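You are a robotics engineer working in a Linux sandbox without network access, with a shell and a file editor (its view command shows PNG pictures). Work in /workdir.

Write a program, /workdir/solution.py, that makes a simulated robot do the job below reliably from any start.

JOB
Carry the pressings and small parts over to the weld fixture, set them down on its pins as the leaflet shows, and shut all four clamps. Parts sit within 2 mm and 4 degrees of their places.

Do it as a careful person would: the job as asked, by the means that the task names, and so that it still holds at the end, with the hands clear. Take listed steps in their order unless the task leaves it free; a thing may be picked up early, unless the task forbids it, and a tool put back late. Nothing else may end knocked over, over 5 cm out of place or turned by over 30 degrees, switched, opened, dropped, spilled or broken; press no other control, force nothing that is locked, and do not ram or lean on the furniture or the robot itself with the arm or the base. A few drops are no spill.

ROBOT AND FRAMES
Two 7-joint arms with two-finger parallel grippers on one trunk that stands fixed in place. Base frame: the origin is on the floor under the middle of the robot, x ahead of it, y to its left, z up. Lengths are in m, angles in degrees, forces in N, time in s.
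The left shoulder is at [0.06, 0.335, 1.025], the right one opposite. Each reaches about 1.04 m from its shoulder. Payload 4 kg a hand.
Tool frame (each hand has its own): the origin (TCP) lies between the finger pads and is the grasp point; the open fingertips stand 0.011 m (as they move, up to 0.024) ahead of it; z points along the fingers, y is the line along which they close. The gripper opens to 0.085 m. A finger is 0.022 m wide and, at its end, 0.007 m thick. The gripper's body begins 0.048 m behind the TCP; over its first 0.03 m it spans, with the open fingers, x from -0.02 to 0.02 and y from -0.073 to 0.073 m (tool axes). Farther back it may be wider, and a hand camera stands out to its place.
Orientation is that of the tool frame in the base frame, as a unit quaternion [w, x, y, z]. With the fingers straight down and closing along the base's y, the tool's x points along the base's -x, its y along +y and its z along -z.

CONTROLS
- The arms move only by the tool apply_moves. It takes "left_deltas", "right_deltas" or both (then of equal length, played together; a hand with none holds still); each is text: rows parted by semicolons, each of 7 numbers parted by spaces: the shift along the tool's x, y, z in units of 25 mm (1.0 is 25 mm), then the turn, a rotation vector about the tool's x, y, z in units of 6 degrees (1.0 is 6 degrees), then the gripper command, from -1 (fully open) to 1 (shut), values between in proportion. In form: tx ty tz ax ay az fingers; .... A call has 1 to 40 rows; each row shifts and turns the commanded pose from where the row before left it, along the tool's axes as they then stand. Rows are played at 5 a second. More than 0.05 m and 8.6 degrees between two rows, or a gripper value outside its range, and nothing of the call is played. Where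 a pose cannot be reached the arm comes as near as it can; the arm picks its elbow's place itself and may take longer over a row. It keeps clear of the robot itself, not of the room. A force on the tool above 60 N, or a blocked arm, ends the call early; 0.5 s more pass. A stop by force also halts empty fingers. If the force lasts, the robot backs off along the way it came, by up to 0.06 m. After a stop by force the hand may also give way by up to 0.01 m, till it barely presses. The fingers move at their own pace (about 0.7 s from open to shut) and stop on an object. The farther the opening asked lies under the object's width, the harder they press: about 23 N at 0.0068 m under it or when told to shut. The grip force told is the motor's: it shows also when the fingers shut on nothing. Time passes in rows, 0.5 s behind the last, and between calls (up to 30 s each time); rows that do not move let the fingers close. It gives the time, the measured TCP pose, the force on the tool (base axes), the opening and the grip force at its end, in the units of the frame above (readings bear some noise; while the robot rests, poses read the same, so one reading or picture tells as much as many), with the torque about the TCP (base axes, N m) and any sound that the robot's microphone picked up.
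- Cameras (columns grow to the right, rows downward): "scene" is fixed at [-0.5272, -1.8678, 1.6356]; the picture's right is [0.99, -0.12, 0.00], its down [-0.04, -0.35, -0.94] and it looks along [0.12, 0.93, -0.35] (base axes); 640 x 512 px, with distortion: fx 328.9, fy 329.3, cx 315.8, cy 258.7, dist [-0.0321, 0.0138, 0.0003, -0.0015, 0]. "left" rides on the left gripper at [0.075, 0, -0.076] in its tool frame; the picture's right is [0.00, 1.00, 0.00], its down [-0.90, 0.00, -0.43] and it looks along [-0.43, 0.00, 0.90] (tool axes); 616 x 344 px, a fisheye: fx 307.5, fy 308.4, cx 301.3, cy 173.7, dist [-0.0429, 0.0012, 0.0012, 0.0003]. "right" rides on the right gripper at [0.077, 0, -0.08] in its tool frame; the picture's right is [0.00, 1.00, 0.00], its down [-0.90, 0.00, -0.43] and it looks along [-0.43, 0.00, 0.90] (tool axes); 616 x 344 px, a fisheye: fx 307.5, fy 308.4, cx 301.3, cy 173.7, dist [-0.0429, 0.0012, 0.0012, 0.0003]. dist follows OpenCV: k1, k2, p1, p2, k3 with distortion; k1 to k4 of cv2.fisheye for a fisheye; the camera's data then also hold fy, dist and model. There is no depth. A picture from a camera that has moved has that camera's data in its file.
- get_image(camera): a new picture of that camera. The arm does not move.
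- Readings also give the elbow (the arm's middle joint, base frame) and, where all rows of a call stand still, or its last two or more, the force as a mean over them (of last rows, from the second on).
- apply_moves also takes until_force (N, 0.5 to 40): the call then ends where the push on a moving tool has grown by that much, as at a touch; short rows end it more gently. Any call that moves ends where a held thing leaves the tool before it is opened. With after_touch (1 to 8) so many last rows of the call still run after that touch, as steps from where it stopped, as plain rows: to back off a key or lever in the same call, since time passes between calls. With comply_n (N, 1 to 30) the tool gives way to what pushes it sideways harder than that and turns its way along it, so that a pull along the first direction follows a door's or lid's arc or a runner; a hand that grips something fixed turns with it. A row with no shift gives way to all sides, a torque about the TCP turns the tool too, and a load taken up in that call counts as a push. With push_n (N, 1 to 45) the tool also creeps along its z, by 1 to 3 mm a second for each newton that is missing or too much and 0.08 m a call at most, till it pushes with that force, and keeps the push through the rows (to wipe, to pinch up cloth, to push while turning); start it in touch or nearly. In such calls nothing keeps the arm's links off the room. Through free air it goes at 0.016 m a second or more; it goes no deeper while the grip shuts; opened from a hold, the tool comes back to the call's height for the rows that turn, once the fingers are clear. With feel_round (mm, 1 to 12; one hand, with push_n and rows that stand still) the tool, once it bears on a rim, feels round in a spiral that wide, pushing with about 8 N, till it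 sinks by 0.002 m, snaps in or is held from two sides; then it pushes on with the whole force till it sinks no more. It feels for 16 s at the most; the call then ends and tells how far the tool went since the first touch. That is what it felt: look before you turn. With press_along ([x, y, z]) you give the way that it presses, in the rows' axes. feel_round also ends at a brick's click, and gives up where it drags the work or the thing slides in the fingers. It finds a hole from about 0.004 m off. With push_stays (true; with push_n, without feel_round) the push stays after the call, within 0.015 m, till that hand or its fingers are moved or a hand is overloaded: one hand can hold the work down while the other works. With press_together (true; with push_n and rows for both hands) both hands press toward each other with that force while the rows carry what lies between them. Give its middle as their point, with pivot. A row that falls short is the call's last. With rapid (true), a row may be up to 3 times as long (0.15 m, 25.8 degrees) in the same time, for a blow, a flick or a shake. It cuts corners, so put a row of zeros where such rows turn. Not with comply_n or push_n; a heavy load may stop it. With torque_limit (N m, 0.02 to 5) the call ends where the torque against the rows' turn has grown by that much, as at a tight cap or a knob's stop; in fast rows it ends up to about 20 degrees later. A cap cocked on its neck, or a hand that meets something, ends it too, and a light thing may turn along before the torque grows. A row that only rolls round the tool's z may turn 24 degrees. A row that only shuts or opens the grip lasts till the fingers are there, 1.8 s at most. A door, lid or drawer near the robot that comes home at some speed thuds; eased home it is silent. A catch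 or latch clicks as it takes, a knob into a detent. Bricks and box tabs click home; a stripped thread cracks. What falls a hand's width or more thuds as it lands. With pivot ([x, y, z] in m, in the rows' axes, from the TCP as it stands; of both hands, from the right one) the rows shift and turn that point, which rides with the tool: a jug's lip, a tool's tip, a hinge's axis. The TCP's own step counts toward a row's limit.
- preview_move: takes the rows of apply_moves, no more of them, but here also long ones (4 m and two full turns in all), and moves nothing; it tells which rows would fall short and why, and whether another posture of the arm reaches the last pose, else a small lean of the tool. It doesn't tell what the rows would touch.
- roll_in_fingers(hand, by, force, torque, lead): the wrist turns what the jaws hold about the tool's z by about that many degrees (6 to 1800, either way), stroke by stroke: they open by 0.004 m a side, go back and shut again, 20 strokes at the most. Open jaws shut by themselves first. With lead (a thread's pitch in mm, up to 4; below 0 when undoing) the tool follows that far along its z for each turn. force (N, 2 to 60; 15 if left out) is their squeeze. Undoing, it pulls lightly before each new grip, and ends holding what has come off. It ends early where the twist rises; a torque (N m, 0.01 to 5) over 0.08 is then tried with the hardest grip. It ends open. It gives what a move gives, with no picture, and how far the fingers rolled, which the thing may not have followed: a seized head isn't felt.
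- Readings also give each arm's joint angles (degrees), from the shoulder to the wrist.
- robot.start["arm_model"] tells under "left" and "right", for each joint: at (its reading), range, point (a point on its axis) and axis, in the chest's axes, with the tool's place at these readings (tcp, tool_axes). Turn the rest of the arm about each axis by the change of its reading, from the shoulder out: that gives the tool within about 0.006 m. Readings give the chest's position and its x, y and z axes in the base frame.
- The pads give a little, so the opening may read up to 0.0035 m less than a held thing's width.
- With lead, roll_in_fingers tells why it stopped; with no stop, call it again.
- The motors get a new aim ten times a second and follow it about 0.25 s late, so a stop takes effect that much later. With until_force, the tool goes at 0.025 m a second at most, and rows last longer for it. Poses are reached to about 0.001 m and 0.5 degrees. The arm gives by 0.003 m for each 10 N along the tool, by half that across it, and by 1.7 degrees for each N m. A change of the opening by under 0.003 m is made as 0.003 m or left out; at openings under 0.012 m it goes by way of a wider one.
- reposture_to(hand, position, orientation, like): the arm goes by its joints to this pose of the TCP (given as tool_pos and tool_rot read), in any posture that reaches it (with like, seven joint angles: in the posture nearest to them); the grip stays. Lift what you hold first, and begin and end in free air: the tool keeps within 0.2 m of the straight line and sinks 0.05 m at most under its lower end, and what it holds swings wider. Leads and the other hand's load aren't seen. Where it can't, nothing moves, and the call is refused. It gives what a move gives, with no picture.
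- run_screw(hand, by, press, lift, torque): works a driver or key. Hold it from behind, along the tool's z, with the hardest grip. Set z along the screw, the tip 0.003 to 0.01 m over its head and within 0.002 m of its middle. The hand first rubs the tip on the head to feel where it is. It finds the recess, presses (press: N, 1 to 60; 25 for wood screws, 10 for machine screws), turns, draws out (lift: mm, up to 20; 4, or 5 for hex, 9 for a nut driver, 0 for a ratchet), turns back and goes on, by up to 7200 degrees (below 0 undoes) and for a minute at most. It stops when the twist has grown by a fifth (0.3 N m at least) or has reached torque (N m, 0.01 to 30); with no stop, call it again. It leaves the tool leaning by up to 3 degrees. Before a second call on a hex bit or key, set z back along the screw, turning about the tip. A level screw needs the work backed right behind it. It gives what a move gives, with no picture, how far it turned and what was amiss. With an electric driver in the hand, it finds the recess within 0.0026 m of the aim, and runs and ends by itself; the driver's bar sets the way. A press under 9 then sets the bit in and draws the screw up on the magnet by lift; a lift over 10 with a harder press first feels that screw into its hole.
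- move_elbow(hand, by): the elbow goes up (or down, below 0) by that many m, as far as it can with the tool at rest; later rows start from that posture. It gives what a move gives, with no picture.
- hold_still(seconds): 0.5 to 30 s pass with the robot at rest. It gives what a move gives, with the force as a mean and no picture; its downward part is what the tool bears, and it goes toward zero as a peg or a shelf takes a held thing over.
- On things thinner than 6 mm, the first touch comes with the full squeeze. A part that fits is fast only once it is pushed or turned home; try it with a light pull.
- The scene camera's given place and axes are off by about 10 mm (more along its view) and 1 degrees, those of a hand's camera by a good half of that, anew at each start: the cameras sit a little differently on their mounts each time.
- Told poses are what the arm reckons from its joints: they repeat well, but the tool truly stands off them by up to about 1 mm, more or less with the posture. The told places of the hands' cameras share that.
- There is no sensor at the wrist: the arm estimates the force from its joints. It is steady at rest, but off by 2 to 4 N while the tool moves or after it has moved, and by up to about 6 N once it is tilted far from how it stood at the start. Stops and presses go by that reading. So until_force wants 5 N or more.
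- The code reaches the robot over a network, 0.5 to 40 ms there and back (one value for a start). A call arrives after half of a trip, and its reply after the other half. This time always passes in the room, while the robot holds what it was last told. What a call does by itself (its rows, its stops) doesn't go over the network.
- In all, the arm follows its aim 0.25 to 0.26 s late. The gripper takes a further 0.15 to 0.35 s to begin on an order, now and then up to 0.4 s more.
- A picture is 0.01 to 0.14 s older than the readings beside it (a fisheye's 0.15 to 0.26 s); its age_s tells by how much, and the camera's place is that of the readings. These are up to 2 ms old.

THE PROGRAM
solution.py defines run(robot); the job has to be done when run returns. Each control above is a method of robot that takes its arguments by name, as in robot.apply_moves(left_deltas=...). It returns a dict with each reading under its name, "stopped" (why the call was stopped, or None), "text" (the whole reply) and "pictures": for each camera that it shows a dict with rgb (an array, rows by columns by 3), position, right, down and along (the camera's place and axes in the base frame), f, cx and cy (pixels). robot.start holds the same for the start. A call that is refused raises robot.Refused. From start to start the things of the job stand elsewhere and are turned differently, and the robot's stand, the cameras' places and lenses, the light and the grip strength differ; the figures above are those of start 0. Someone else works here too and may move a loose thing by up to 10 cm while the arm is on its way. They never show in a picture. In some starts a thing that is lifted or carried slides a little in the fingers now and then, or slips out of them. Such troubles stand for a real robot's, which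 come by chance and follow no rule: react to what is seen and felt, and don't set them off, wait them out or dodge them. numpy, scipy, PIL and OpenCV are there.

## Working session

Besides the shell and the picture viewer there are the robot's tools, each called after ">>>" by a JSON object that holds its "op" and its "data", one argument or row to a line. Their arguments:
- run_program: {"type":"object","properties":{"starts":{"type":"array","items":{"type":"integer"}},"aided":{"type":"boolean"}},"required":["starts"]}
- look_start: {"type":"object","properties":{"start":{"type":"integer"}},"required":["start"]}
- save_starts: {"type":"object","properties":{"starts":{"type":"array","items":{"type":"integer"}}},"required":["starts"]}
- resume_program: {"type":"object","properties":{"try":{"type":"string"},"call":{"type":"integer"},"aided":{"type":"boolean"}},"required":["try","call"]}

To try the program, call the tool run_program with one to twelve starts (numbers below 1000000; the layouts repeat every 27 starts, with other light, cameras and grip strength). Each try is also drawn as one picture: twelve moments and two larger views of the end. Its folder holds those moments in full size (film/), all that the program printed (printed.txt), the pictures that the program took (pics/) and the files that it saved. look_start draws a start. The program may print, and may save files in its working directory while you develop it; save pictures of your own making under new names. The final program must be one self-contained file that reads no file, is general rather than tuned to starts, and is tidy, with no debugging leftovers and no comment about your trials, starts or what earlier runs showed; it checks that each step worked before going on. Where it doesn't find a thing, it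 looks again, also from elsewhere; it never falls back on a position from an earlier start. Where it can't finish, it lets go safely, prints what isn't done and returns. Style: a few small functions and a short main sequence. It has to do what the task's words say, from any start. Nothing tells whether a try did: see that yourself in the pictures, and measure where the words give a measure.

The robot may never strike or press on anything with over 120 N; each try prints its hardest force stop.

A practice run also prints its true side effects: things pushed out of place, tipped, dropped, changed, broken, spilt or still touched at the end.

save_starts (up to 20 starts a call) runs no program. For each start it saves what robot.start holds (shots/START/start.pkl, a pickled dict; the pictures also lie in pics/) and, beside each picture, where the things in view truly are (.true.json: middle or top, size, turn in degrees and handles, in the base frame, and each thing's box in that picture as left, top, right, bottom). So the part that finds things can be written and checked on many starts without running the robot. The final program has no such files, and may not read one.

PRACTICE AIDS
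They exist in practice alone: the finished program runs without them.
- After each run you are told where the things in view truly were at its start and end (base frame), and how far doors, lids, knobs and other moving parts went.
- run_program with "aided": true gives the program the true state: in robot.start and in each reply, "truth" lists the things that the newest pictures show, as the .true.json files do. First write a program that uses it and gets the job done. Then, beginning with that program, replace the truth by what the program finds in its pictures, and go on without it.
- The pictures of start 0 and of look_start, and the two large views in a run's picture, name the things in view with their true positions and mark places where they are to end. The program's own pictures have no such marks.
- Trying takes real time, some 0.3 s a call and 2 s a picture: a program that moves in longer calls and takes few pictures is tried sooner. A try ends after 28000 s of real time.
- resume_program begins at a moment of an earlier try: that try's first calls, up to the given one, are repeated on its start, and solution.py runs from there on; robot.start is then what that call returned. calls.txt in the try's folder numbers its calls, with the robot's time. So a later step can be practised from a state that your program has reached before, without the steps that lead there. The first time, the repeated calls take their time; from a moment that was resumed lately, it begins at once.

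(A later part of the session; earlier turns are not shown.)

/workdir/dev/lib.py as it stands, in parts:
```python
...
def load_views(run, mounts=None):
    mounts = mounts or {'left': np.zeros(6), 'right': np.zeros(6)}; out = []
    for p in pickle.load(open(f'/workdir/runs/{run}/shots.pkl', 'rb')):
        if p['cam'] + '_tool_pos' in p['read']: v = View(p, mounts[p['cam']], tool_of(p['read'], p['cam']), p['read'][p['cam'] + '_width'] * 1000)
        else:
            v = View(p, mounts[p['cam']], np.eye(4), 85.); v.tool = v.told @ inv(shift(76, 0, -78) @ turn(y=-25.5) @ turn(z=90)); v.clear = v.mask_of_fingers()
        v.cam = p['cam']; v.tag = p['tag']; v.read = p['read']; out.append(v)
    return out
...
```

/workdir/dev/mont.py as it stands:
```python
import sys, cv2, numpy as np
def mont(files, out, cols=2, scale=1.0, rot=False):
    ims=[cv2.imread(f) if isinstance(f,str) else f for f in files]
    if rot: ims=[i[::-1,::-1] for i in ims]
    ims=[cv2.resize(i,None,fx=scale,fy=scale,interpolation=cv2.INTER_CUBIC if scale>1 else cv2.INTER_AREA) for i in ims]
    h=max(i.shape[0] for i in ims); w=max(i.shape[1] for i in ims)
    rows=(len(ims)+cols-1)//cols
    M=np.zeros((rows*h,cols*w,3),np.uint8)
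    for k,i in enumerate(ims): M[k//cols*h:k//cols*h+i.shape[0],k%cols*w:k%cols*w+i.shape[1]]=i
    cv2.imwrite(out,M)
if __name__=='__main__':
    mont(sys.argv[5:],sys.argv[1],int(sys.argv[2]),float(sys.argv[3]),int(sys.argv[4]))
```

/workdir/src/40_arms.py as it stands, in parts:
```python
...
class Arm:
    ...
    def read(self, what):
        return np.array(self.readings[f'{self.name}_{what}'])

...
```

```bash
cd /workdir && cat src/20_models.py src/30_views.py
```

```text
# ---------------------------------------------------------------- the gripper, the fixture and the parts

BENCH = 740.
PIN_Y, PIN_TIP = 70., 100.
SIDES = (1, -1)
LEVER_OPEN = 95.


def fingertip(opening):
    """How far the fingertips stand ahead of the TCP."""
    return np.sqrt(57 ** 2 - (opening / 2 - 5) ** 2) - 32.3


@lru_cache(None)
def fingers(opening):
    half, tip = opening / 2, fingertip(opening)
    pads = [box(12.5, (s * (half - 1), s * (half + 10)), (tip - 40, tip + 1.5)) for s in SIDES]
    links = [box(21, (s * (half - 8), s * (half + 34)), (-60, tip - 33)) for s in SIDES]
    return pads + links


@lru_cache(None)
def hand_balls(opening):
    """The hand, its camera and the wrist as balls (x, y, z, radius) in the tool frame."""
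    half, tip = opening / 2, fingertip(opening)
    balls = [(x, s * (half + 3.5), tip - back, 3.5) for s in SIDES for x in (-7.5, 0, 7.5) for back in (3, 9, 15, 22, 29)]
    balls += [(x, s * (half + y), tip - back, r) for s in SIDES
              for x, y, back, r in ((0, 7, 22, 6), (-5, 10, 34, 8), (5, 10, 34, 8), (0, 15, 46, 14))]
    balls += [(x, s * y, z, r) for s in SIDES for x, y, z, r in (
        (-9, half / 2 + 8, tip - 56, 11), (9, half / 2 + 8, tip - 56, 11), (0, half / 2 + 33, tip - 60, 14),
        (0, half / 4 + 44, -60, 19), (0, 22, -68, 22), (0, 40, -85, 25))]
    balls += [(0, 0, z, r) for z, r in ((-105, 42), (-145, 48), (-190, 48), (-240, 50), (-300, 55))]
    return np.array(balls + [(80, 0, -92, 28), (55, 0, -115, 25)])


def hinge(x, y, z, facing):
    """A clamp's frame: its lever turns about y, and x points in over the work."""
    return shift(x, y, z) @ turn(z=facing)


CLAMPS = {'left front': hinge(-79, 108, 60, 0), 'right front': hinge(-79, -108, 60, 0),
          'left end': hinge(0, 168, 88, -90), 'right end': hinge(0, -168, 88, 90)}
HANDLE = Shape([post(0, 0, [(35, 6.5), (40, 8.5), (82, 8.5), (88, 5.5)])])
LEVER = HANDLE.solids + [box(6, 4, (0, 36), False), box((-6, 60), 5, 7, False), box((46, 62), 8, (-19, 16), False)]


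def lever_pose(clamp, angle):
    return CLAMPS[clamp] @ turn(y=-angle)


def fixture_solids():
    solids = [box((-101, 91), 189, (0, 16))]
    for s in SIDES:
        solids += [box(45.7, (s * 100, s * 124), (16, 32.5)), box(14.7, (s * 154, s * 182.5), (16, 66)),
                   box((-93, -65.5), (s * 93.3, s * 122.8), (16, 38)),
                   post(0, s * PIN_Y, [(16, 15.9), (22, 15.9)]), post(0, s * PIN_Y, [(22, 10.9), (40.5, 10.9)]),
                   post(0, s * PIN_Y, [(40.5, 4.5), (84, 4.5), (PIN_TIP, 1.3)])]
        solids += [box((t * 21, t * 45), (s * 101.2, s * 122.9), (32.5, 40.5)) for t in SIDES]
        solids += [post(x, s * 172, [(16, 5.3), (20, 5.3)], 12) for x in (-85, 75)]
        for x, y in ((-61.6, s * 35), (69.4, s * 122)):
            solids += [post(x, y, [(16, 10.8), (19, 10.8)]), post(x, y, [(19, 8.9), (74, 8.9), (88, 4.6)])]
    return solids + [box(13, 12, (-22, 9), False).at(pose) for pose in CLAMPS.values()]


def walls(foot, head, thickness, length):
    """A pair of sloping walls along y, each from an outer (x, z) at its foot to one at its head."""
    return [Solid([(s * (x - d), y, z) for x, z in (foot, head) for d in (0, thickness) for y in (length, -length)])
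            for s in SIDES]


def pin_holes(z, radius):
    return [rim(circle(0, s * PIN_Y, z, radius)) for s in SIDES]


FIXTURE = Shape(fixture_solids(), spacing=4)
FLOOR = Shape(
    [Solid([(5 + s * x, t * y, z) for x, y in ((55, 132), (52.7, 137.7), (47, 140))
            for s in SIDES for t in SIDES for z in (0, 2)]), box((60.3, 62.3), 106, (2, 26))],
    pin_holes(2, 4.7) + [rim(circle(0, 0, 2, 8.7)), rim(np.array([(43, 18, 2), (43, -18, 2), (54.6, -18, 2), (54.6, 18, 2)]))])
CHANNEL = Shape([box(12.8, 95, (0, 1.5))] + walls((14.3, 0), (15.6, 16), 1.5, 95), pin_holes(1.5, 4.9), 2.5)
TUBE = Shape([post(0, 0, [(0, 8.65), (26, 8.65)])], [rim(circle(0, 0, 26, 5.5))], 1.5)
CROSS = Shape(
    [Solid([(s * x, t * 130, z) for x, z in ((23.8, 2), (18.6, 30)) for s in SIDES for t in SIDES]), box(40, 130, (0, 2))],
    pin_holes(30, 4.8) + [rim(circle(0, s * 25, 30, 7.8)) for s in SIDES])
BRACKET = Shape([box(21.5, 20, (20, 22))] + walls((25.3, 0), (21.5, 20), 2, 20), [rim(circle(0, 0, 22, 5))], 1.5)
NUT = Shape([post(0, 0, [(0, 12.6), (3, 12.6)]), post(0, 0, [(3, 10.7), (13, 10.7)], 6)], [rim(circle(0, 0, 13, 5.4, 6))], 1.5)
RACKS = [box(100, (322, 452), (0, 24), False), box(100, (-433, -337), (0, 30), False)]
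LEAFLET = Solid([(x, y, z) for x, z in ((135, 0), (335, 275), (400, 0)) for y in (-260, 260)], False)


# ---------------------------------------------------------------- pictures and edge fitting

class View:
    """A hand camera's picture. mount is that camera's own, shared correction."""

    def __init__(self, picture, mount, tool, opening):
        self.rgb = picture['rgb']
        self.smooth = cv2.GaussianBlur(self.rgb.astype(np.float32), (0, 0), 0.6)
        self.focal = np.array([picture['f'], picture['fy']])
        self.centre = np.array([picture['cx'], picture['cy']])
        self.dist = np.array(picture['dist'])
        axes = np.array([picture['right'], picture['down'], picture['along']]).T
        self.told = shift(*np.array(picture['position']) * 1000)
        self.told[:3, :3] = Rotation.from_matrix(axes).as_matrix()
        self.mount, self.tool, self.opening = mount, tool, opening
        self.clear = self.mask_of_fingers()

    @property
    def pose(self):
        return self.told @ nudge(self.mount)

    def pixels(self, local):
        off = np.hypot(local[..., 0], local[..., 1]) + 1e-9
        angle = np.arctan2(off, local[..., 2])
        bent = angle * np.polyval(np.r_[self.dist[::-1], 1], angle ** 2)
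        return self.centre + self.focal * local[..., :2] * (bent / off)[..., None]

    def project(self, points):
        return self.pixels(put(inv(self.pose), points))

    def rays(self, pixels):
        flat = (np.asarray(pixels, float) - self.centre) / self.focal
        bent = angle = np.linalg.norm(flat, axis=-1, keepdims=True) + 1e-9
        for _ in range(6):
            angle = bent / np.polyval(np.r_[self.dist[::-1], 1], angle ** 2)
        return np.concatenate([np.sin(angle) * flat / bent, np.cos(angle)], -1) @ self.pose[:3, :3].T

    def on_level(self, pixels, z):
        eye, rays = self.pose[:3, 3], self.rays(pixels)
        return eye + rays * (z - eye[2]) / np.minimum(rays[..., 2:], -1e-6)

    def mask_of_fingers(self):
        mask = np.zeros(self.rgb.shape[:2], np.uint8)
        cv2.circle(mask, tuple(self.centre.astype(int)), 295, 1, -1)
        mask[:3] = mask[-3:] = 0
        for solid in fingers(round(self.opening)):
            cv2.fillConvexPoly(mask, cv2.convexHull(self.project(put(self.tool, solid.points)).round().astype(np.int32)), 0)
        return mask

    def shows(self, points, covers=()):
        """Which points lie in the picture, behind neither the fingers nor one of the solids in covers."""
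        index = np.flatnonzero(self.sample(self.project(points)[None], self.clear)[0])
        for solid in covers:
            index = index[~solid.hides(points[index], self.pose[:3, 3])]
        return index

    def sample(self, pixels, image=None):
        pixels = pixels.astype(np.float32)
        return cv2.remap(self.smooth if image is None else image, pixels[..., 0], pixels[..., 1],
                         cv2.INTER_LINEAR, borderMode=cv2.BORDER_REPLICATE)


def match_edges(view, shape, pose, reach, covers=()):
    """For each edge point in sight, the colour step across it within reach pixels.

    Gives the points, their normals and matches in the picture, and the matches' weights.
    """
    index = shape.outline(put(inv(pose), view.pose[:3, 3]))
    index = index[view.shows(put(pose, shape.points[index]), covers)] if len(index) else index
    points = shape.points[index]
    if len(points) == 0:
        return points, np.zeros((0, 2)), np.zeros((0, 2)), np.zeros(0)
    pixels = view.project(put(pose, points))
    along = view.project(put(pose, points + .1 * shape.tangents[index])) - pixels
    along /= np.linalg.norm(along, axis=1, keepdims=True) + 1e-12
    across = along[:, ::-1] * (1, -1)
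    steps = np.arange(-reach - 1, reach + 1.1, .5)
    line = pixels[:, None] + steps[:, None] * across[:, None]
    profile = sum(view.sample(line + side * along[:, None]) for side in (-1.5, 0, 1.5)) / 3
    slope = np.linalg.norm(profile[:, 2:] - profile[:, :-2], axis=2)
    slope *= np.sqrt(40 / (profile.mean((1, 2))[:, None] + 10))
    before, here, after = slope[:, :-2], slope[:, 1:-1], slope[:, 2:]
    merit = np.sqrt(here) * ((here >= before) & (here > after)) * np.exp(-(steps[2:-2] / reach) ** 2)
    best = np.arange(len(points)), merit.argmax(1)
    bend = np.minimum(before[best] - 2 * here[best] + after[best], -1e-6)
    offset = steps[2:-2][best[1]] + np.clip((before[best] - after[best]) / bend / 4, -.25, .25)
    weight = np.clip((here[best] - 3) / 8, 0, 1) * (merit[best] > 0)
    return points, across, pixels + offset[:, None] * across, weight


def fit(shape, pose, views, slack, covers=(), reaches=(8, 5, 3, 2, 2), mount_slack=None):
    """Moves a shape onto its edges in the views; slack is how far it may go, as a nudge.

    With mount_slack the camera's mount is solved too. Gives the pose and the share of edges found.
    """
    mount = views[0].mount
    slack = np.r_[slack, np.zeros(6) if mount_slack is None else mount_slack]
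    free, state = np.flatnonzero(slack), np.r_[np.zeros(6), mount]

    def misses(s):
        return np.concatenate([
            ((v.pixels(put(inv(v.told @ nudge(s[6:])) @ pose @ nudge(s[:6]), m[0])) - m[2]) * m[1]).sum(1)
            for v, m in zip(views, matches)])

    for reach in reaches:
        matches = [match_edges(v, shape, pose @ nudge(state[:6]), reach, covers) for v in views]
        strength = np.concatenate([m[3] for m in matches])
        if len(strength) < 10:
            return pose, 0.
        miss = misses(state)
        slopes = np.array([misses(state + .01 * np.eye(12)[k]) - miss for k in free]).T / .01
        step = np.zeros(len(free))
        for _ in range(6):
            weight = strength / (1 + ((miss + slopes @ step) / (.25 * reach)) ** 2)
            normal = slopes.T @ (slopes * weight[:, None]) + np.diag(slack[free] ** -2.)
            step = -np.linalg.solve(normal, slopes.T @ (weight * miss) + state[free] / slack[free] ** 2)
        state[free] += step
        mount[:] = state[6:]
    return pose @ nudge(state[:6]), float(np.mean(strength * (np.abs(misses(state)) < 1.)))


def warmth(rgb):
    """Near 1 for red, orange, copper and gold, 0 for grey under any tint."""
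    return np.clip(((rgb[..., 0] - rgb[..., 2]) / (rgb[..., 0] + 15.) - .25) * 3, 0, 1)


def warm_patches(flat):
    return cv2.GaussianBlur(warmth(flat), (0, 0), 1.5)


def edge_directions(flat):
    """A complex number for each cell: its size is the edge's clarity, its angle twice the edge's normal."""
    flat = np.log(flat + 20)
    d = cv2.Sobel(flat, -1, 0, 1) + 1j * cv2.Sobel(flat, -1, 1, 0)
    doubled = (d * d).sum(2)
    d = cv2.GaussianBlur(np.dstack([doubled.real, doubled.imag, (np.abs(d) ** 2).sum(2)]), (0, 0), .7)
    return (d[..., 0] + 1j * d[..., 1]) / (d[..., 2] + .25)


class Ground:
    """A feature of the views, mapped onto level planes over a rectangle about a frame."""

    def __init__(self, views, feature, frame, half, cell):
        self.views, self.feature, self.frame, self.cell, self.fields = views, feature, frame, cell, {}
        self.grid = np.stack(np.meshgrid(*(np.arange(-h, h + 1, cell) for h in half), indexing='ij'), -1)

    def field(self, z):
        if z not in self.fields:
            points = put(self.frame, np.dstack([self.grid, np.full(self.grid.shape[:2], z)]))
            total, count = 0, .05
            for view in self.views:
                pixels, sight = view.project(points), view.pose[:3, 3] - points
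                near = (300 * sight[..., 2] / (sight ** 2).sum(2)) ** 2 * view.sample(pixels, view.clear)
                total, count = total + near * self.feature(view.sample(pixels)), count + near
            self.fields[z] = np.pad(total / count, 80).astype(np.complex64)
        return self.fields[z]

    def scores(self, points, marks):
        total, (rows, columns) = np.zeros(self.grid.shape[:2], np.complex64), self.grid.shape[:2]
        for (x, y, z), mark in zip(points, marks):
            i, j = 80 + round(x / self.cell), 80 + round(y / self.cell)
            total += self.field(round(z / 2 / self.cell) * 2 * self.cell)[i:i + rows, j:j + columns] * np.complex64(mark)
        return total.real / len(points)

    def search(self, template, yaws, count, apart):
        """The best level poses of a template, which gives its points and their marks for a turn."""
        best, best_yaw = np.full(self.grid.shape[:2], -1.), np.zeros(self.grid.shape[:2])
        for yaw in yaws:
            score = self.scores(*template(turn(z=yaw)))
            best_yaw[score > best], best = yaw, np.maximum(score, best)
        found = []
        for _ in range(count):
            at = np.unravel_index(best.argmax(), best.shape)
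            found.append(self.frame @ shift(*self.grid[at]) @ turn(z=best_yaw[at]))
            best[np.linalg.norm(self.grid - self.grid[at], axis=2) < apart] = -1
        return found


def edge_template(shape, lie):
    index = shape.outline(put(inv(lie), (0, 0, 5000)))
    index = index[np.abs(shape.tangents[index] @ lie[2, :3]) < .5]
    index = index[np.linspace(0, len(index) - 1, min(len(index), 90)).astype(int)]

    def template(spin):
        x, y = (spin @ lie)[:2, :3] @ shape.tangents[index].T
        return put(spin @ lie, shape.points[index]), -(x - 1j * y) ** 2
    return template


def paint_template(spin):
    """The fixture's red handles and orange blocks."""
    handles = [put(lever_pose(clamp, LEVER_OPEN), (0, 0, r)) for clamp in CLAMPS for r in (42, 55, 68, 80)]
    blocks = [(x, s * y, z) for s in SIDES for x, y, z in ((-10, 112, 32), (10, 112, 32), (0, 168, 45), (-79, 108, 30))]
    return put(spin, handles + blocks), np.ones(len(handles + blocks))
```

```bash
cd /workdir && cat src/40_arms.py dev/dbg.py dev/e5.py dev/lib.py dev/mk.sh
```

```text
# ---------------------------------------------------------------- the arms

WRIST, FOLDED, STRETCHED = 309.5, 275., 726.
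CAMERA = shift(76, 0, -78) @ turn(y=-25.5)


def lean(bearing, tilt):
    """A tool's turn: the fingers tilt out from the vertical toward a bearing, the camera on their outer side."""
    return turn(z=bearing) @ turn(y=-tilt) @ turn(x=180)


def glide(a, b, step, swing=8.):
    """The poses on the straight way from a to b, without a."""
    d = between(a, b)
    count = int(max(1, np.ceil(np.linalg.norm(d[:3]) / step), np.ceil(np.linalg.norm(d[3:]) / swing)))
    return [a @ nudge(d * (k + 1) / count) for k in range(count)]


class Arm:
    def __init__(self, robot, name, readings):
        self.robot, self.name, self.readings = robot, name, readings
        self.side = 1 if name == 'left' else -1
        self.shoulder = np.array([60., 335. * self.side, 1025.])
        self.mount, self.asked = np.zeros(6), 85.

    def read(self, what):
        return np.array(self.readings[f'{self.name}_{what}'])

    @property
    def tool(self):
        pose = shift(*self.read('tool_pos') * 1000)
        pose[:3, :3] = Rotation.from_quat(np.roll(self.read('tool_rot'), -1)).as_matrix()
        return pose

    @property
    def opening(self):
        return float(self.read('width')) * 1000

    def stretch(self, pose):
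        return np.linalg.norm(put(pose, (0, 0, -WRIST)) - self.shoulder)

    def reaches(self, pose):
        return FOLDED < self.stretch(pose) < STRETCHED

    def rows(self, poses, start):
        steps = [between(a, b) / (25, 25, 25, 6, 6, 6) for a, b in zip([start] + poses, poses)]
        text = '; '.join(' '.join(f'{v:.5f}' for v in (*s, 1 - self.asked / 42.5)) for s in steps)
        return {f'{self.name}_deltas': text}

    def go(self, *goals, step=40., swing=8., **options):
        """Moves through the goals on straight lines. Gives why it stopped early, or None."""
        poses = [self.tool]
        for goal in goals:
            poses += glide(poses[-1], goal, step, swing)
        for k in range(1, len(poses), 40):
            self.readings.update(self.robot.apply_moves(**self.rows(poses[k:k + 40], poses[k - 1]), **options))
            if self.readings['stopped']:
                return self.readings['stopped']
        return None

    def grip(self, opening):
        self.asked = opening
        self.go(self.tool)

    def park(self):
        """Draws the hand back beside the robot and gives the arm its plain posture."""
        pose = shift(280, 540 * self.side, 1060) @ lean(42 * self.side, 20)
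        self.readings.update(self.robot.reposture_to(
            hand=self.name, position=list(pose[:3, 3] / 1000), like=[-42, 0, 0, 110, 0, 50, 0],
            orientation=list(np.roll(Rotation.from_matrix(pose[:3, :3]).as_quat(), 1))))

    def viewpoint(self, target, distance, swing=0., roll=0., least_tilt=25):
        """The most upright tool pose in reach from which the camera faces a target."""
        for tilt in range(least_tilt, 76, 5):
            pose = lean(heading(target - self.shoulder) + swing, tilt) @ turn(z=roll)
            pose[:3, 3] = target - put(pose @ CAMERA, (0, 0, distance))
            if FOLDED + 40 < self.stretch(pose) < STRETCHED - 20:
                return pose
        return None

    def look(self):
        self.readings.update(self.robot.hold_still(seconds=.5))
        picture = self.robot.get_image(camera=self.name)['pictures'][self.name]
        return View(picture, self.mount, self.tool, self.opening)

import pickle as _pickle
_SHOTS = []
_look = Arm.look
def _dbg_look(self, tag=''):
    self.readings.update(self.robot.hold_still(seconds=.5))
    got = self.robot.get_image(camera=self.name)
    pic = dict(got['pictures'][self.name]); pic['cam'] = self.name; pic['tag'] = tag
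    pic['read'] = {k: v for k, v in self.readings.items() if k not in ('pictures', 'text')}; pic['truth'] = got.get('truth'); pic['mount'] = self.mount.copy()
    v = View(pic, self.mount, self.tool, self.opening); v.number = len(_SHOTS)
    _SHOTS.append(pic); _pickle.dump(_SHOTS, open('shots.pkl', 'wb'))
    return v
Arm.look = _dbg_look
np.set_printoptions(precision=2, suppress=True, linewidth=200)
import time
def run(robot):
    t0 = time.time()
    rd = dict(robot.start); arms = [Arm(robot, n, rd) for n in ('left', 'right')]
    first = [View(robot.start['pictures'][a.name], a.mount, a.tool, a.opening) for a in arms]
    FX = Ground(first, warm_patches, shift(550, 0, BENCH), (450, 850), 4).search(paint_template, np.arange(-90, 91, 2.5), 1, 40)[0]
    for a in arms: a.park()
    print('parked', rd['clock'], round(time.time() - t0))
    spots = [put(FX, (x, y, 10)) for x, y in ((-130, 430), (50, 450), (60, 230), (-130, 220), (-130, 0), (-130, -220), (60, -230), (50, -450), (-130, -430))]
    for a, v0 in zip(arms, first):
        V = [v0]; c = put(FX, (0, 0, 40))
        other = arms[a is arms[0]]
        for swing, roll, d in ((0, 0, 290), (-40, -35, 270), (40, 35, 270)):
            P = a.viewpoint(c, d, swing, roll, 35); a.go(P); V.append(a.look('cal'))
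            print(a.name, 'cal', P[:3, 3].round(), tilt_of(P).round(), np.abs(between(P, a.tool)).max().round(1), a.read('joint angles').round())
        T, q = fit(FIXTURE, FX, V, [5, 5, 0, 0, 0, 2], reaches=(12, 10, 8, 6, 5, 4, 3, 2, 2), mount_slack=[6, 6, 10, .7, .7, .7]); print(a.name, T[:3, 3], heading(T[:3, 0]), q, a.mount)
        for s in spots[::a.side]:
            if np.linalg.norm(s - a.shoulder) < np.linalg.norm(s - other.shoulder):
                P = a.viewpoint(s, 290); a.go(P); a.look('survey')
                print(a.name, 'survey', P[:3, 3].round(), tilt_of(P).round(), np.abs(between(P, a.tool)).max().round(1), a.read('joint angles').round())
        a.park()
        print('done', rd['clock'], round(time.time() - t0))
"""loads the src pieces into one namespace, for offline work"""
import glob, pickle, json, sys, os
sys.path.insert(0,'/workdir/dev')
from mont import mont
for f in sorted(glob.glob('/workdir/src/*.py')): exec(compile(open(f).read(), f, 'exec'))
def tool_of(read, h):
    T = shift(*np.array(read[h + '_tool_pos']) * 1000); q = read[h + '_tool_rot']
    T[:3, :3] = Rotation.from_quat([*q[1:], q[0]]).as_matrix(); return T
def load_views(run, mounts=None):
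    mounts = mounts or {'left': np.zeros(6), 'right': np.zeros(6)}; out = []
    for p in pickle.load(open(f'/workdir/runs/{run}/shots.pkl', 'rb')):
        if p['cam'] + '_tool_pos' in p['read']: v = View(p, mounts[p['cam']], tool_of(p['read'], p['cam']), p['read'][p['cam'] + '_width'] * 1000)
        else:
            v = View(p, mounts[p['cam']], np.eye(4), 85.); v.tool = v.told @ inv(shift(76, 0, -78) @ turn(y=-25.5) @ turn(z=90)); v.clear = v.mask_of_fingers()
        v.cam = p['cam']; v.tag = p['tag']; v.read = p['read']; out.append(v)
    return out
def draw(view, items, sc=2, crop=None, covers=(), size=None):
    im = cv2.resize(np.ascontiguousarray(view.rgb[..., ::-1]), None, fx=sc, fy=sc, interpolation=cv2.INTER_CUBIC)
    for k, (shape, pose) in enumerate(items):
        i = shape.outline(put(inv(pose), view.pose[:3, 3])); P = put(pose, shape.points[i])
        if len(P): P = P[view.shows(P, covers)]
        for u in (view.project(P) + .5) * sc - .5:
            cv2.circle(im, tuple((u * 16).astype(int)), 14, [(0, 255, 0), (255, 0, 255), (255, 255, 0)][k % 3], -1, cv2.LINE_AA, 4)
    if crop is not None:
        u, v = ((view.project(np.array(crop[0], float)) + .5) * sc).astype(int); s = int(crop[1] * sc)
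        u = np.clip(u, 0, im.shape[1]); v = np.clip(v, 0, im.shape[0])
        im = np.pad(im, ((s, s), (s, s), (0, 0)))[v:v + 2 * s, u:u + 2 * s]
    return im

def truth(s):
    th = {}
    for f in glob.glob(f'/workdir/shots/{s % 27}/pics/*.true.json'):
        for t in json.load(open(f))['things']: th[(t['name'], tuple(t['centre']))] = t
    L = {t['name']: np.array(t['pivot']) * 1000 for t in th.values() if 'lever' in t['name']}
    a, b = L['left front clamp lever'], L['right front clamp lever']
    yaw = round((heading(a - b) - 90) / 45) * 45
    F = shift(*((a + b) / 2)[:2], 740) @ turn(z=yaw) @ shift(x=79)
    parts = []
    for t in th.values():
        k = {'black cross member': 'cross member', 'black floor pressing': 'floor pressing', 'coppered weld nut': 'weld nut', 'gold crush tube': 'crush tube', 'silver reinforcement channel': 'channel', 'silver seat bracket': 'seat bracket'}.get(t['name'])
        if k: parts.append((k, shift(*np.array(t['centre']) * 1000) @ turn(z=t['yaw'] + 90) @ shift(x=-6.1 * (k == 'floor pressing'), z=-t['size'][2] * 500)))
    return F, parts
def start_views(s):
    d = pickle.load(open(f'/workdir/shots/{s}/start.pkl', 'rb'))
    return [View(d['pictures'][h], np.zeros(6), tool_of(d, h), 85.) for h in ('left', 'right')]
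#!/bin/bash
# mk.sh piece... : builds solution.py from src and the given dev pieces
cd /workdir; cat src/*.py "$@" > solution.py; python3 -m py_compile solution.py; date +%T
```

>>> {"op": "run_program", "data": {
  "starts": [0,3,7,11]
}}

```text
start 0: the program ran to its end; ended at 75 s after 49 calls; force stops 0; side effects: none; picture: runs/008_start0/film.png
truly, at the start (base frame, m): black floor pressing middle [0.715, 0.32, 0.777], turned 0.0 degrees; silver reinforcement channel middle [0.553, -0.522, 0.748], turned 80.0 degrees; black cross member middle [0.715, -0.455, 0.779], turned 0.0 degrees; gold crush tube middle [0.547, 0.059, 0.753], turned -42.0 degrees; silver seat bracket middle [0.547, -0.16, 0.751], turned -160.0 degrees; coppered weld nut middle [0.761, 0.228, 0.747], turned -34.0 degrees; gold crush tube middle [0.574, 0.224, 0.753], turned -117.0 degrees; silver seat bracket middle [0.812, -0.346, 0.751], turned -11.0 degrees; coppered weld nut middle [0.526, -0.298, 0.747], turned 109.0 degrees; left front clamp lever middle [0.6, 0.038, 0.805], turned to 95.0 degrees (shut 0.0, open 95.0); left end clamp lever middle [0.715, 0.133, 0.835], turned to 95.0 degrees (shut 0.0, open 95.0); right front clamp lever middle [0.6, -0.178, 0.805], turned to 95.0 degrees (shut 0.0, open 95.0); right end clamp lever middle [0.715, -0.273, 0.835], turned to 95.0 degrees (shut 0.0, open 95.0)
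truly, at the end (base frame, m): black floor pressing middle [0.715, 0.32, 0.777], turned 0.0 degrees; silver reinforcement channel middle [0.553, -0.522, 0.748], turned 80.0 degrees; black cross member middle [0.715, -0.455, 0.779], turned 0.0 degrees; gold crush tube middle [0.547, 0.059, 0.753], turned -42.0 degrees; silver seat bracket middle [0.547, -0.16, 0.751], turned -160.0 degrees; coppered weld nut middle [0.761, 0.228, 0.747], turned -34.0 degrees; gold crush tube middle [0.574, 0.224, 0.753], turned -117.0 degrees; silver seat bracket middle [0.812, -0.346, 0.751], turned -11.0 degrees; coppered weld nut middle [0.526, -0.298, 0.747], turned 109.0 degrees
truly, parts that move: left front clamp lever turns from 0 (shut) to 95 (open) degrees: 95 at the start, 95 to 95 on the way, 95 at the end; left end clamp lever turns from 0 (shut) to 95 (open) degrees: 95 at the start, 95 to 95 on the way, 95 at the end; right front clamp lever turns from 0 (shut) to 95 (open) degrees: 95 at the start, 95 to 95 on the way, 95 at the end; right end clamp lever turns from 0 (shut) to 95 (open) degrees: 95 at the start, 95 to 95 on the way, 95 at the end
parked 15.6 19
left cal [661. -47. 959.] 145.0 4.0 [  8.  46. -46.  79.  55.  38. -38.]
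left cal [717. -10. 935.] 145.0 0.4 [ -7.  69. -74.  55.  46.  59.  -3.]
left cal [ 652. -114.  935.] 145.0 0.6 [ 32.  57. -41.  57.  70.  70. -50.]
left [714.35 -71.81 740.  ] -0.19668500831803692 0.7413108348846436 [ -2.22  -0.73 -18.18  -0.05   0.04   0.09]
left survey [553. 347. 937.] 155.0 1.7 [-42.  27. -55. 113.  49.  34. -44.]
left survey [733. 366. 937.] 155.0 1.0 [-29.  48. -51.  76.  51.  51. -33.]
left survey [744. 156. 937.] 155.0 0.5 [ -9.  53. -52.  68.  53.  55. -31.]
left survey [555. 150. 937.] 155.0 0.3 [-19.  33. -57. 106.  54.  39. -46.]
done 42.6 77
right cal [ 655. -106.  959.] 145.0 1.3 [ -3.  34. -36.  96.  47.  26. -38.]
right cal [659. -38. 935.] 145.0 0.4 [ 28.  44. -21.  77.  57.  56. -56.]
right cal [ 703. -153.  935.] 145.0 1.1 [-25.  56. -60.  75.  28.  45.   2.]
right [712.81 -83.04 740.  ] -0.34603830688746784 0.2788147032260895 [ 0.46  1.6  -5.17  0.57  0.01  1.23]
right survey [ 554. -501.  937.] 155.0 0.7 [-46.  26. -36. 107.  32.  30. -28.]
right survey [ 734. -523.  937.] 155.0 1.2 [-33.  46. -35.  70.  36.  47. -22.]
right survey [ 743. -313.  937.] 155.0 0.5 [-18.  45. -37.  74.  38.  46. -25.]
right survey [ 553. -304.  937.] 155.0 1.5 [-28.  23. -40. 113.  36.  28. -32.]
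right survey [556. -96. 937.] 155.0 1.8 [ -5.  31. -44. 103.  42.  35. -36.]
done 75.3 144

start 3: the program crashed; ended at 22 s after 5 calls; force stops 0; side effects: none; picture: runs/008_start3/film.png
truly, at the start (base frame, m): black floor pressing middle [0.767, -0.244, 0.777], turned -45.0 degrees; silver reinforcement channel middle [0.052, -0.727, 0.748], turned -133.0 degrees; black cross member middle [0.219, -0.792, 0.779], turned -45.0 degrees; gold crush tube middle [0.579, -0.22, 0.753], turned 89.0 degrees; silver seat bracket middle [0.693, -0.355, 0.751], turned 66.0 degrees; coppered weld nut middle [0.595, -0.138, 0.747], turned 151.0 degrees; gold crush tube middle [0.406, -0.344, 0.753], turned -34.0 degrees; silver seat bracket middle [0.213, -0.636, 0.751], turned 124.0 degrees; coppered weld nut middle [0.449, -0.331, 0.747], turned -126.0 degrees; right front clamp lever middle [0.334, -0.515, 0.805], turned to 95.0 degrees (shut 0.0, open 95.0); left front clamp lever middle [0.487, -0.362, 0.805], turned to 95.0 degrees (shut 0.0, open 95.0); right end clamp lever middle [0.348, -0.663, 0.835], turned to 95.0 degrees (shut 0.0, open 95.0); left end clamp lever middle [0.635, -0.376, 0.835], turned to 95.0 degrees (shut 0.0, open 95.0)
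truly, at the end (base frame, m): black floor pressing middle [0.767, -0.244, 0.777], turned -45.0 degrees; silver reinforcement channel middle [0.052, -0.727, 0.748], turned -133.0 degrees; black cross member middle [0.219, -0.792, 0.779], turned -45.0 degrees; gold crush tube middle [0.579, -0.22, 0.753], turned 89.0 degrees; silver seat bracket middle [0.693, -0.355, 0.751], turned 66.0 degrees; coppered weld nut middle [0.595, -0.138, 0.747], turned 151.0 degrees; gold crush tube middle [0.406, -0.344, 0.753], turned -34.0 degrees; silver seat bracket middle [0.213, -0.636, 0.751], turned 124.0 degrees; coppered weld nut middle [0.449, -0.331, 0.747], turned -126.0 degrees; left front clamp lever middle [0.487, -0.362, 0.805], turned to 95.0 degrees (shut 0.0, open 95.0); right front clamp lever middle [0.334, -0.515, 0.805], turned to 95.0 degrees (shut 0.0, open 95.0); left end clamp lever middle [0.635, -0.376, 0.835], turned to 95.0 degrees (shut 0.0, open 95.0); right end clamp lever middle [0.348, -0.663, 0.835], turned to 95.0 degrees (shut 0.0, open 95.0); leaflet middle [0.743, -0.701, 0.873], turned -134.0 degrees
truly, parts that move: right front clamp lever turns from 0 (shut) to 95 (open) degrees: 95 at the start, 95 to 95 on the way, 95 at the end; left front clamp lever turns from 0 (shut) to 95 (open) degrees: 95 at the start, 95 to 95 on the way, 95 at the end; right end clamp lever turns from 0 (shut) to 95 (open) degrees: 95 at the start, 95 to 95 on the way, 95 at the end; left end clamp lever turns from 0 (shut) to 95 (open) degrees: 95 at the start, 95 to 95 on the way, 95 at the end
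parked 15.4 24
left cal [ 459. -450.  952.] 140.0 1.6 [-109.  -64. -141.   37.  -46.   48.   19.]
Traceback (most recent call last):
  File "solution.py", line 528, in run
    P = a.viewpoint(c, d, swing, roll, 35); a.go(P); V.append(a.look('cal'))
                                            ~~~~^^^
  File "solution.py", line 470, in go
    poses += glide(poses[-1], goal, step, swing)
             ~~~~~^^^^^^^^^^^^^^^^^^^^^^^^^^^^^^
  File "solution.py", line 430, in glide
    d = between(a, b)
  File "solution.py", line 30, in between
    d = inv(a) @ b
        ~~~~~~~^~~
ValueError: matmul: Input operand 1 does not have enough dimensions (has 0, gufunc core with signature (n?,k),(k,m?)->(n?,m?) requires 1)

start 7: the program ran to its end; ended at 78 s after 49 calls; force stops 0; side effects: none; picture: runs/008_start7/film.png
truly, at the start (base frame, m): black floor pressing middle [0.682, 0.335, 0.777], turned 5.0 degrees; silver reinforcement channel middle [0.65, -0.556, 0.748], turned -179.0 degrees; black cross member middle [0.715, -0.455, 0.779], turned 0.0 degrees; gold crush tube middle [0.632, 0.213, 0.753], turned 124.0 degrees; silver seat bracket middle [0.72, 0.258, 0.751], turned -95.0 degrees; coppered weld nut middle [0.573, -0.055, 0.747], turned 166.0 degrees; gold crush tube middle [0.541, 0.017, 0.753], turned 173.0 degrees; silver seat bracket middle [0.857, -0.23, 0.751], turned -33.0 degrees; coppered weld nut middle [0.594, 0.0, 0.747], turned -123.0 degrees; right front clamp lever middle [0.6, -0.178, 0.805], turned to 95.0 degrees (shut 0.0, open 95.0); left front clamp lever middle [0.6, 0.038, 0.805], turned to 95.0 degrees (shut 0.0, open 95.0); left end clamp lever middle [0.715, 0.133, 0.835], turned to 95.0 degrees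 (shut 0.0, open 95.0); right end clamp lever middle [0.715, -0.273, 0.835], turned to 95.0 degrees (shut 0.0, open 95.0)
truly, at the end (base frame, m): black floor pressing middle [0.682, 0.335, 0.777], turned 5.0 degrees; silver reinforcement channel middle [0.65, -0.556, 0.748], turned -179.0 degrees; black cross member middle [0.715, -0.455, 0.779], turned 0.0 degrees; gold crush tube middle [0.632, 0.213, 0.753], turned 124.0 degrees; silver seat bracket middle [0.72, 0.258, 0.751], turned -95.0 degrees; coppered weld nut middle [0.573, -0.055, 0.747], turned 166.0 degrees; gold crush tube middle [0.541, 0.017, 0.753], turned 173.0 degrees; silver seat bracket middle [0.857, -0.23, 0.751], turned -33.0 degrees; coppered weld nut middle [0.594, 0.0, 0.747], turned -123.0 degrees
truly, parts that move: right front clamp lever turns from 0 (shut) to 95 (open) degrees: 95 at the start, 95 to 95 on the way, 95 at the end; left front clamp lever turns from 0 (shut) to 95 (open) degrees: 95 at the start, 95 to 95 on the way, 95 at the end; left end clamp lever turns from 0 (shut) to 95 (open) degrees: 95 at the start, 95 to 95 on the way, 95 at the end; right end clamp lever turns from 0 (shut) to 95 (open) degrees: 95 at the start, 95 to 95 on the way, 95 at the end
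parked 15.3 22
left cal [653. -39. 959.] 145.0 3.3 [  7.  44. -45.  82.  54.  37. -38.]
left cal [709.  -2. 935.] 145.0 1.0 [ -8.  68. -74.  59.  46.  57.  -4.]
left cal [ 644. -106.  935.] 145.0 0.9 [ 32.  55. -40.  61.  70.  68. -52.]
left [713.85 -71.46 740.  ] -0.32290265995949236 0.7666264176368713 [ 0.88  5.48 15.37 -0.58  0.29 -0.41]
left survey [545. 355. 937.] 155.0 0.6 [-44.  26. -55. 114.  48.  32. -42.]
left survey [725. 374. 937.] 155.0 0.5 [-29.  47. -49.  78.  49.  49. -32.]
left survey [736. 164. 937.] 155.0 1.0 [-10.  51. -51.  71.  52.  53. -32.]
left survey [547. 157. 937.] 155.0 1.0 [-20.  32. -57. 109.  52.  37. -45.]
done 45.1 85
right cal [647. -98. 959.] 145.0 2.0 [ -3.  34. -37.  97.  48.  26. -39.]
right cal [650. -31. 935.] 145.0 0.4 [ 28.  43. -22.  77.  58.  57. -57.]
right cal [ 696. -145.  935.] 145.0 1.0 [-25.  56. -62.  76.  29.  45.   1.]
right [715.62 -70.77 740.  ] 0.10540229789252131 0.7595375776290894 [-2.08  1.97 -3.85 -0.14 -0.01 -0.02]
right survey [ 546. -494.  937.] 155.0 1.2 [-47.  25. -38. 109.  34.  29. -30.]
right survey [ 726. -515.  937.] 155.0 1.6 [-34.  45. -36.  73.  37.  46. -24.]
right survey [ 735. -305.  937.] 155.0 0.8 [-18.  44. -39.  77.  39.  45. -26.]
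right survey [ 545. -297.  937.] 155.0 0.8 [-29.  23. -42. 114.  37.  28. -34.]
right survey [548. -89. 937.] 155.0 0.7 [ -5.  30. -45. 104.  42.  34. -36.]
done 78.3 155

start 11: the program ran to its end; ended at 74 s after 49 calls; force stops 0; side effects: none; picture: runs/008_start11/film.png
truly, at the start (base frame, m): black floor pressing middle [0.585, 0.366, 0.772], turned -1.0 degrees; silver reinforcement channel middle [0.666, -0.272, 0.748], turned -4.0 degrees; black cross member middle [0.715, -0.405, 0.779], turned 0.0 degrees; gold crush tube middle [0.523, 0.236, 0.753], turned 103.0 degrees; silver seat bracket middle [0.531, 0.457, 0.751], turned -23.0 degrees; coppered weld nut middle [0.567, -0.124, 0.747], turned 120.0 degrees; gold crush tube middle [0.522, 0.127, 0.753], turned -58.0 degrees; silver seat bracket middle [0.557, -0.011, 0.751], turned -110.0 degrees; coppered weld nut middle [0.7, -0.328, 0.747], turned -136.0 degrees; right front clamp lever middle [0.6, -0.128, 0.805], turned to 95.0 degrees (shut 0.0, open 95.0); left front clamp lever middle [0.6, 0.088, 0.805], turned to 95.0 degrees (shut 0.0, open 95.0); right end clamp lever middle [0.715, -0.223, 0.835], turned to 95.0 degrees (shut 0.0, open 95.0); left end clamp lever middle [0.715, 0.183, 0.835], turned to 95.0 degrees (shut 0.0, open 95.0)
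truly, at the end (base frame, m): black floor pressing middle [0.585, 0.366, 0.772], turned -1.0 degrees; silver reinforcement channel middle [0.666, -0.272, 0.748], turned -4.0 degrees; black cross member middle [0.715, -0.405, 0.779], turned 0.0 degrees; gold crush tube middle [0.523, 0.236, 0.753], turned 103.0 degrees; silver seat bracket middle [0.531, 0.457, 0.751], turned -23.0 degrees; coppered weld nut middle [0.567, -0.124, 0.747], turned 120.0 degrees; gold crush tube middle [0.522, 0.127, 0.753], turned -58.0 degrees; silver seat bracket middle [0.557, -0.011, 0.751], turned -110.0 degrees; coppered weld nut middle [0.7, -0.328, 0.747], turned -136.0 degrees
truly, parts that move: right front clamp lever turns from 0 (shut) to 95 (open) degrees: 95 at the start, 95 to 95 on the way, 95 at the end; left front clamp lever turns from 0 (shut) to 95 (open) degrees: 95 at the start, 95 to 95 on the way, 95 at the end; right end clamp lever turns from 0 (shut) to 95 (open) degrees: 95 at the start, 95 to 95 on the way, 95 at the end; left end clamp lever turns from 0 (shut) to 95 (open) degrees: 95 at the start, 95 to 95 on the way, 95 at the end
parked 15.1 27
left cal [662.  13. 959.] 145.0 1.6 [  3.  41. -42.  86.  53.  34. -40.]
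left cal [716.  54. 935.] 145.0 0.6 [-15.  66. -73.  63.  44.  55.  -5.]
left cal [658. -55. 935.] 145.0 0.4 [ 28.  53. -38.  65.  68.  67. -54.]
left [714.6  -19.99 740.  ] -0.02974481647984098 0.702501654624939 [-2.1   0.29  5.15 -0.31  0.34 -0.37]
left survey [557. 407. 937.] 155.0 2.2 [-46.  27. -51. 110.  45.  33. -39.]
left survey [737. 427. 937.] 155.0 0.7 [-31.  48. -46.  74.  47.  50. -30.]
left survey [747. 218. 937.] 155.0 0.3 [-14.  50. -49.  71.  50.  53. -31.]
left survey [558. 210. 937.] 155.0 0.6 [-25.  30. -54. 110.  51.  35. -44.]
done 41.4 84
right cal [661. -46. 959.] 145.0 1.6 [  0.  38. -41.  90.  52.  32. -40.]
right cal [660.  21. 935.] 145.0 0.6 [ 30.  48. -26.  70.  59.  60. -53.]
right cal [713. -90. 935.] 145.0 0.4 [-18.  60. -63.  68.  32.  50.   0.]
right [715.52 -20.39 740.  ] 0.3406267457282226 0.774910569190979 [-4.34 -4.92 -2.46 -0.09 -0.01 -0.33]
right survey [ 557. -441.  937.] 155.0 0.8 [-44.  25. -41. 110.  38.  30. -33.]
right survey [ 737. -462.  937.] 155.0 0.4 [-30.  46. -39.  73.  40.  47. -25.]
right survey [ 747. -252.  937.] 155.0 1.1 [-14.  47. -40.  72.  42.  48. -26.]
right survey [ 557. -244.  937.] 155.0 0.7 [-23.  26. -44. 111.  40.  31. -35.]
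right survey [561. -35. 937.] 155.0 1.2 [  0.  36. -47.  97.  46.  39. -37.]
done 73.8 149
```

```bash
cd /workdir && cat dev/mont.py && python3 -c "
exec(open('dev/lib.py').read())
V=load_views('008_start11')
ims=[np.ascontiguousarray(v.rgb[...,::-1]) for v in V]
print(len(ims),[ (v.cam,v.tag) for v in V])
rows=[np.hstack(ims[i:i+3]) for i in range(0,15,3)]
cv2.imwrite('/tmp/m.png',np.vstack(rows))
"
```

```text
import sys, cv2, numpy as np
def mont(files, out, cols=2, scale=1.0, rot=False):
    ims=[cv2.imread(f) if isinstance(f,str) else f for f in files]
    if rot: ims=[i[::-1,::-1] for i in ims]
    ims=[cv2.resize(i,None,fx=scale,fy=scale,interpolation=cv2.INTER_CUBIC if scale>1 else cv2.INTER_AREA) for i in ims]
    h=max(i.shape[0] for i in ims); w=max(i.shape[1] for i in ims)
    rows=(len(ims)+cols-1)//cols
    M=np.zeros((rows*h,cols*w,3),np.uint8)
    for k,i in enumerate(ims): M[k//cols*h:k//cols*h+i.shape[0],k%cols*w:k%cols*w+i.shape[1]]=i
    cv2.imwrite(out,M)
if __name__=='__main__':
    mont(sys.argv[5:],sys.argv[1],int(sys.argv[2]),float(sys.argv[3]),int(sys.argv[4]))
15 [('left', 'cal'), ('left', 'cal'), ('left', 'cal'), ('left', 'survey'), ('left', 'survey'), ('left', 'survey'), ('left', 'survey'), ('right', 'cal'), ('right', 'cal'), ('right', 'cal'), ('right', 'survey'), ('right', 'survey'), ('right', 'survey'), ('right', 'survey'), ('right', 'survey')]
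```

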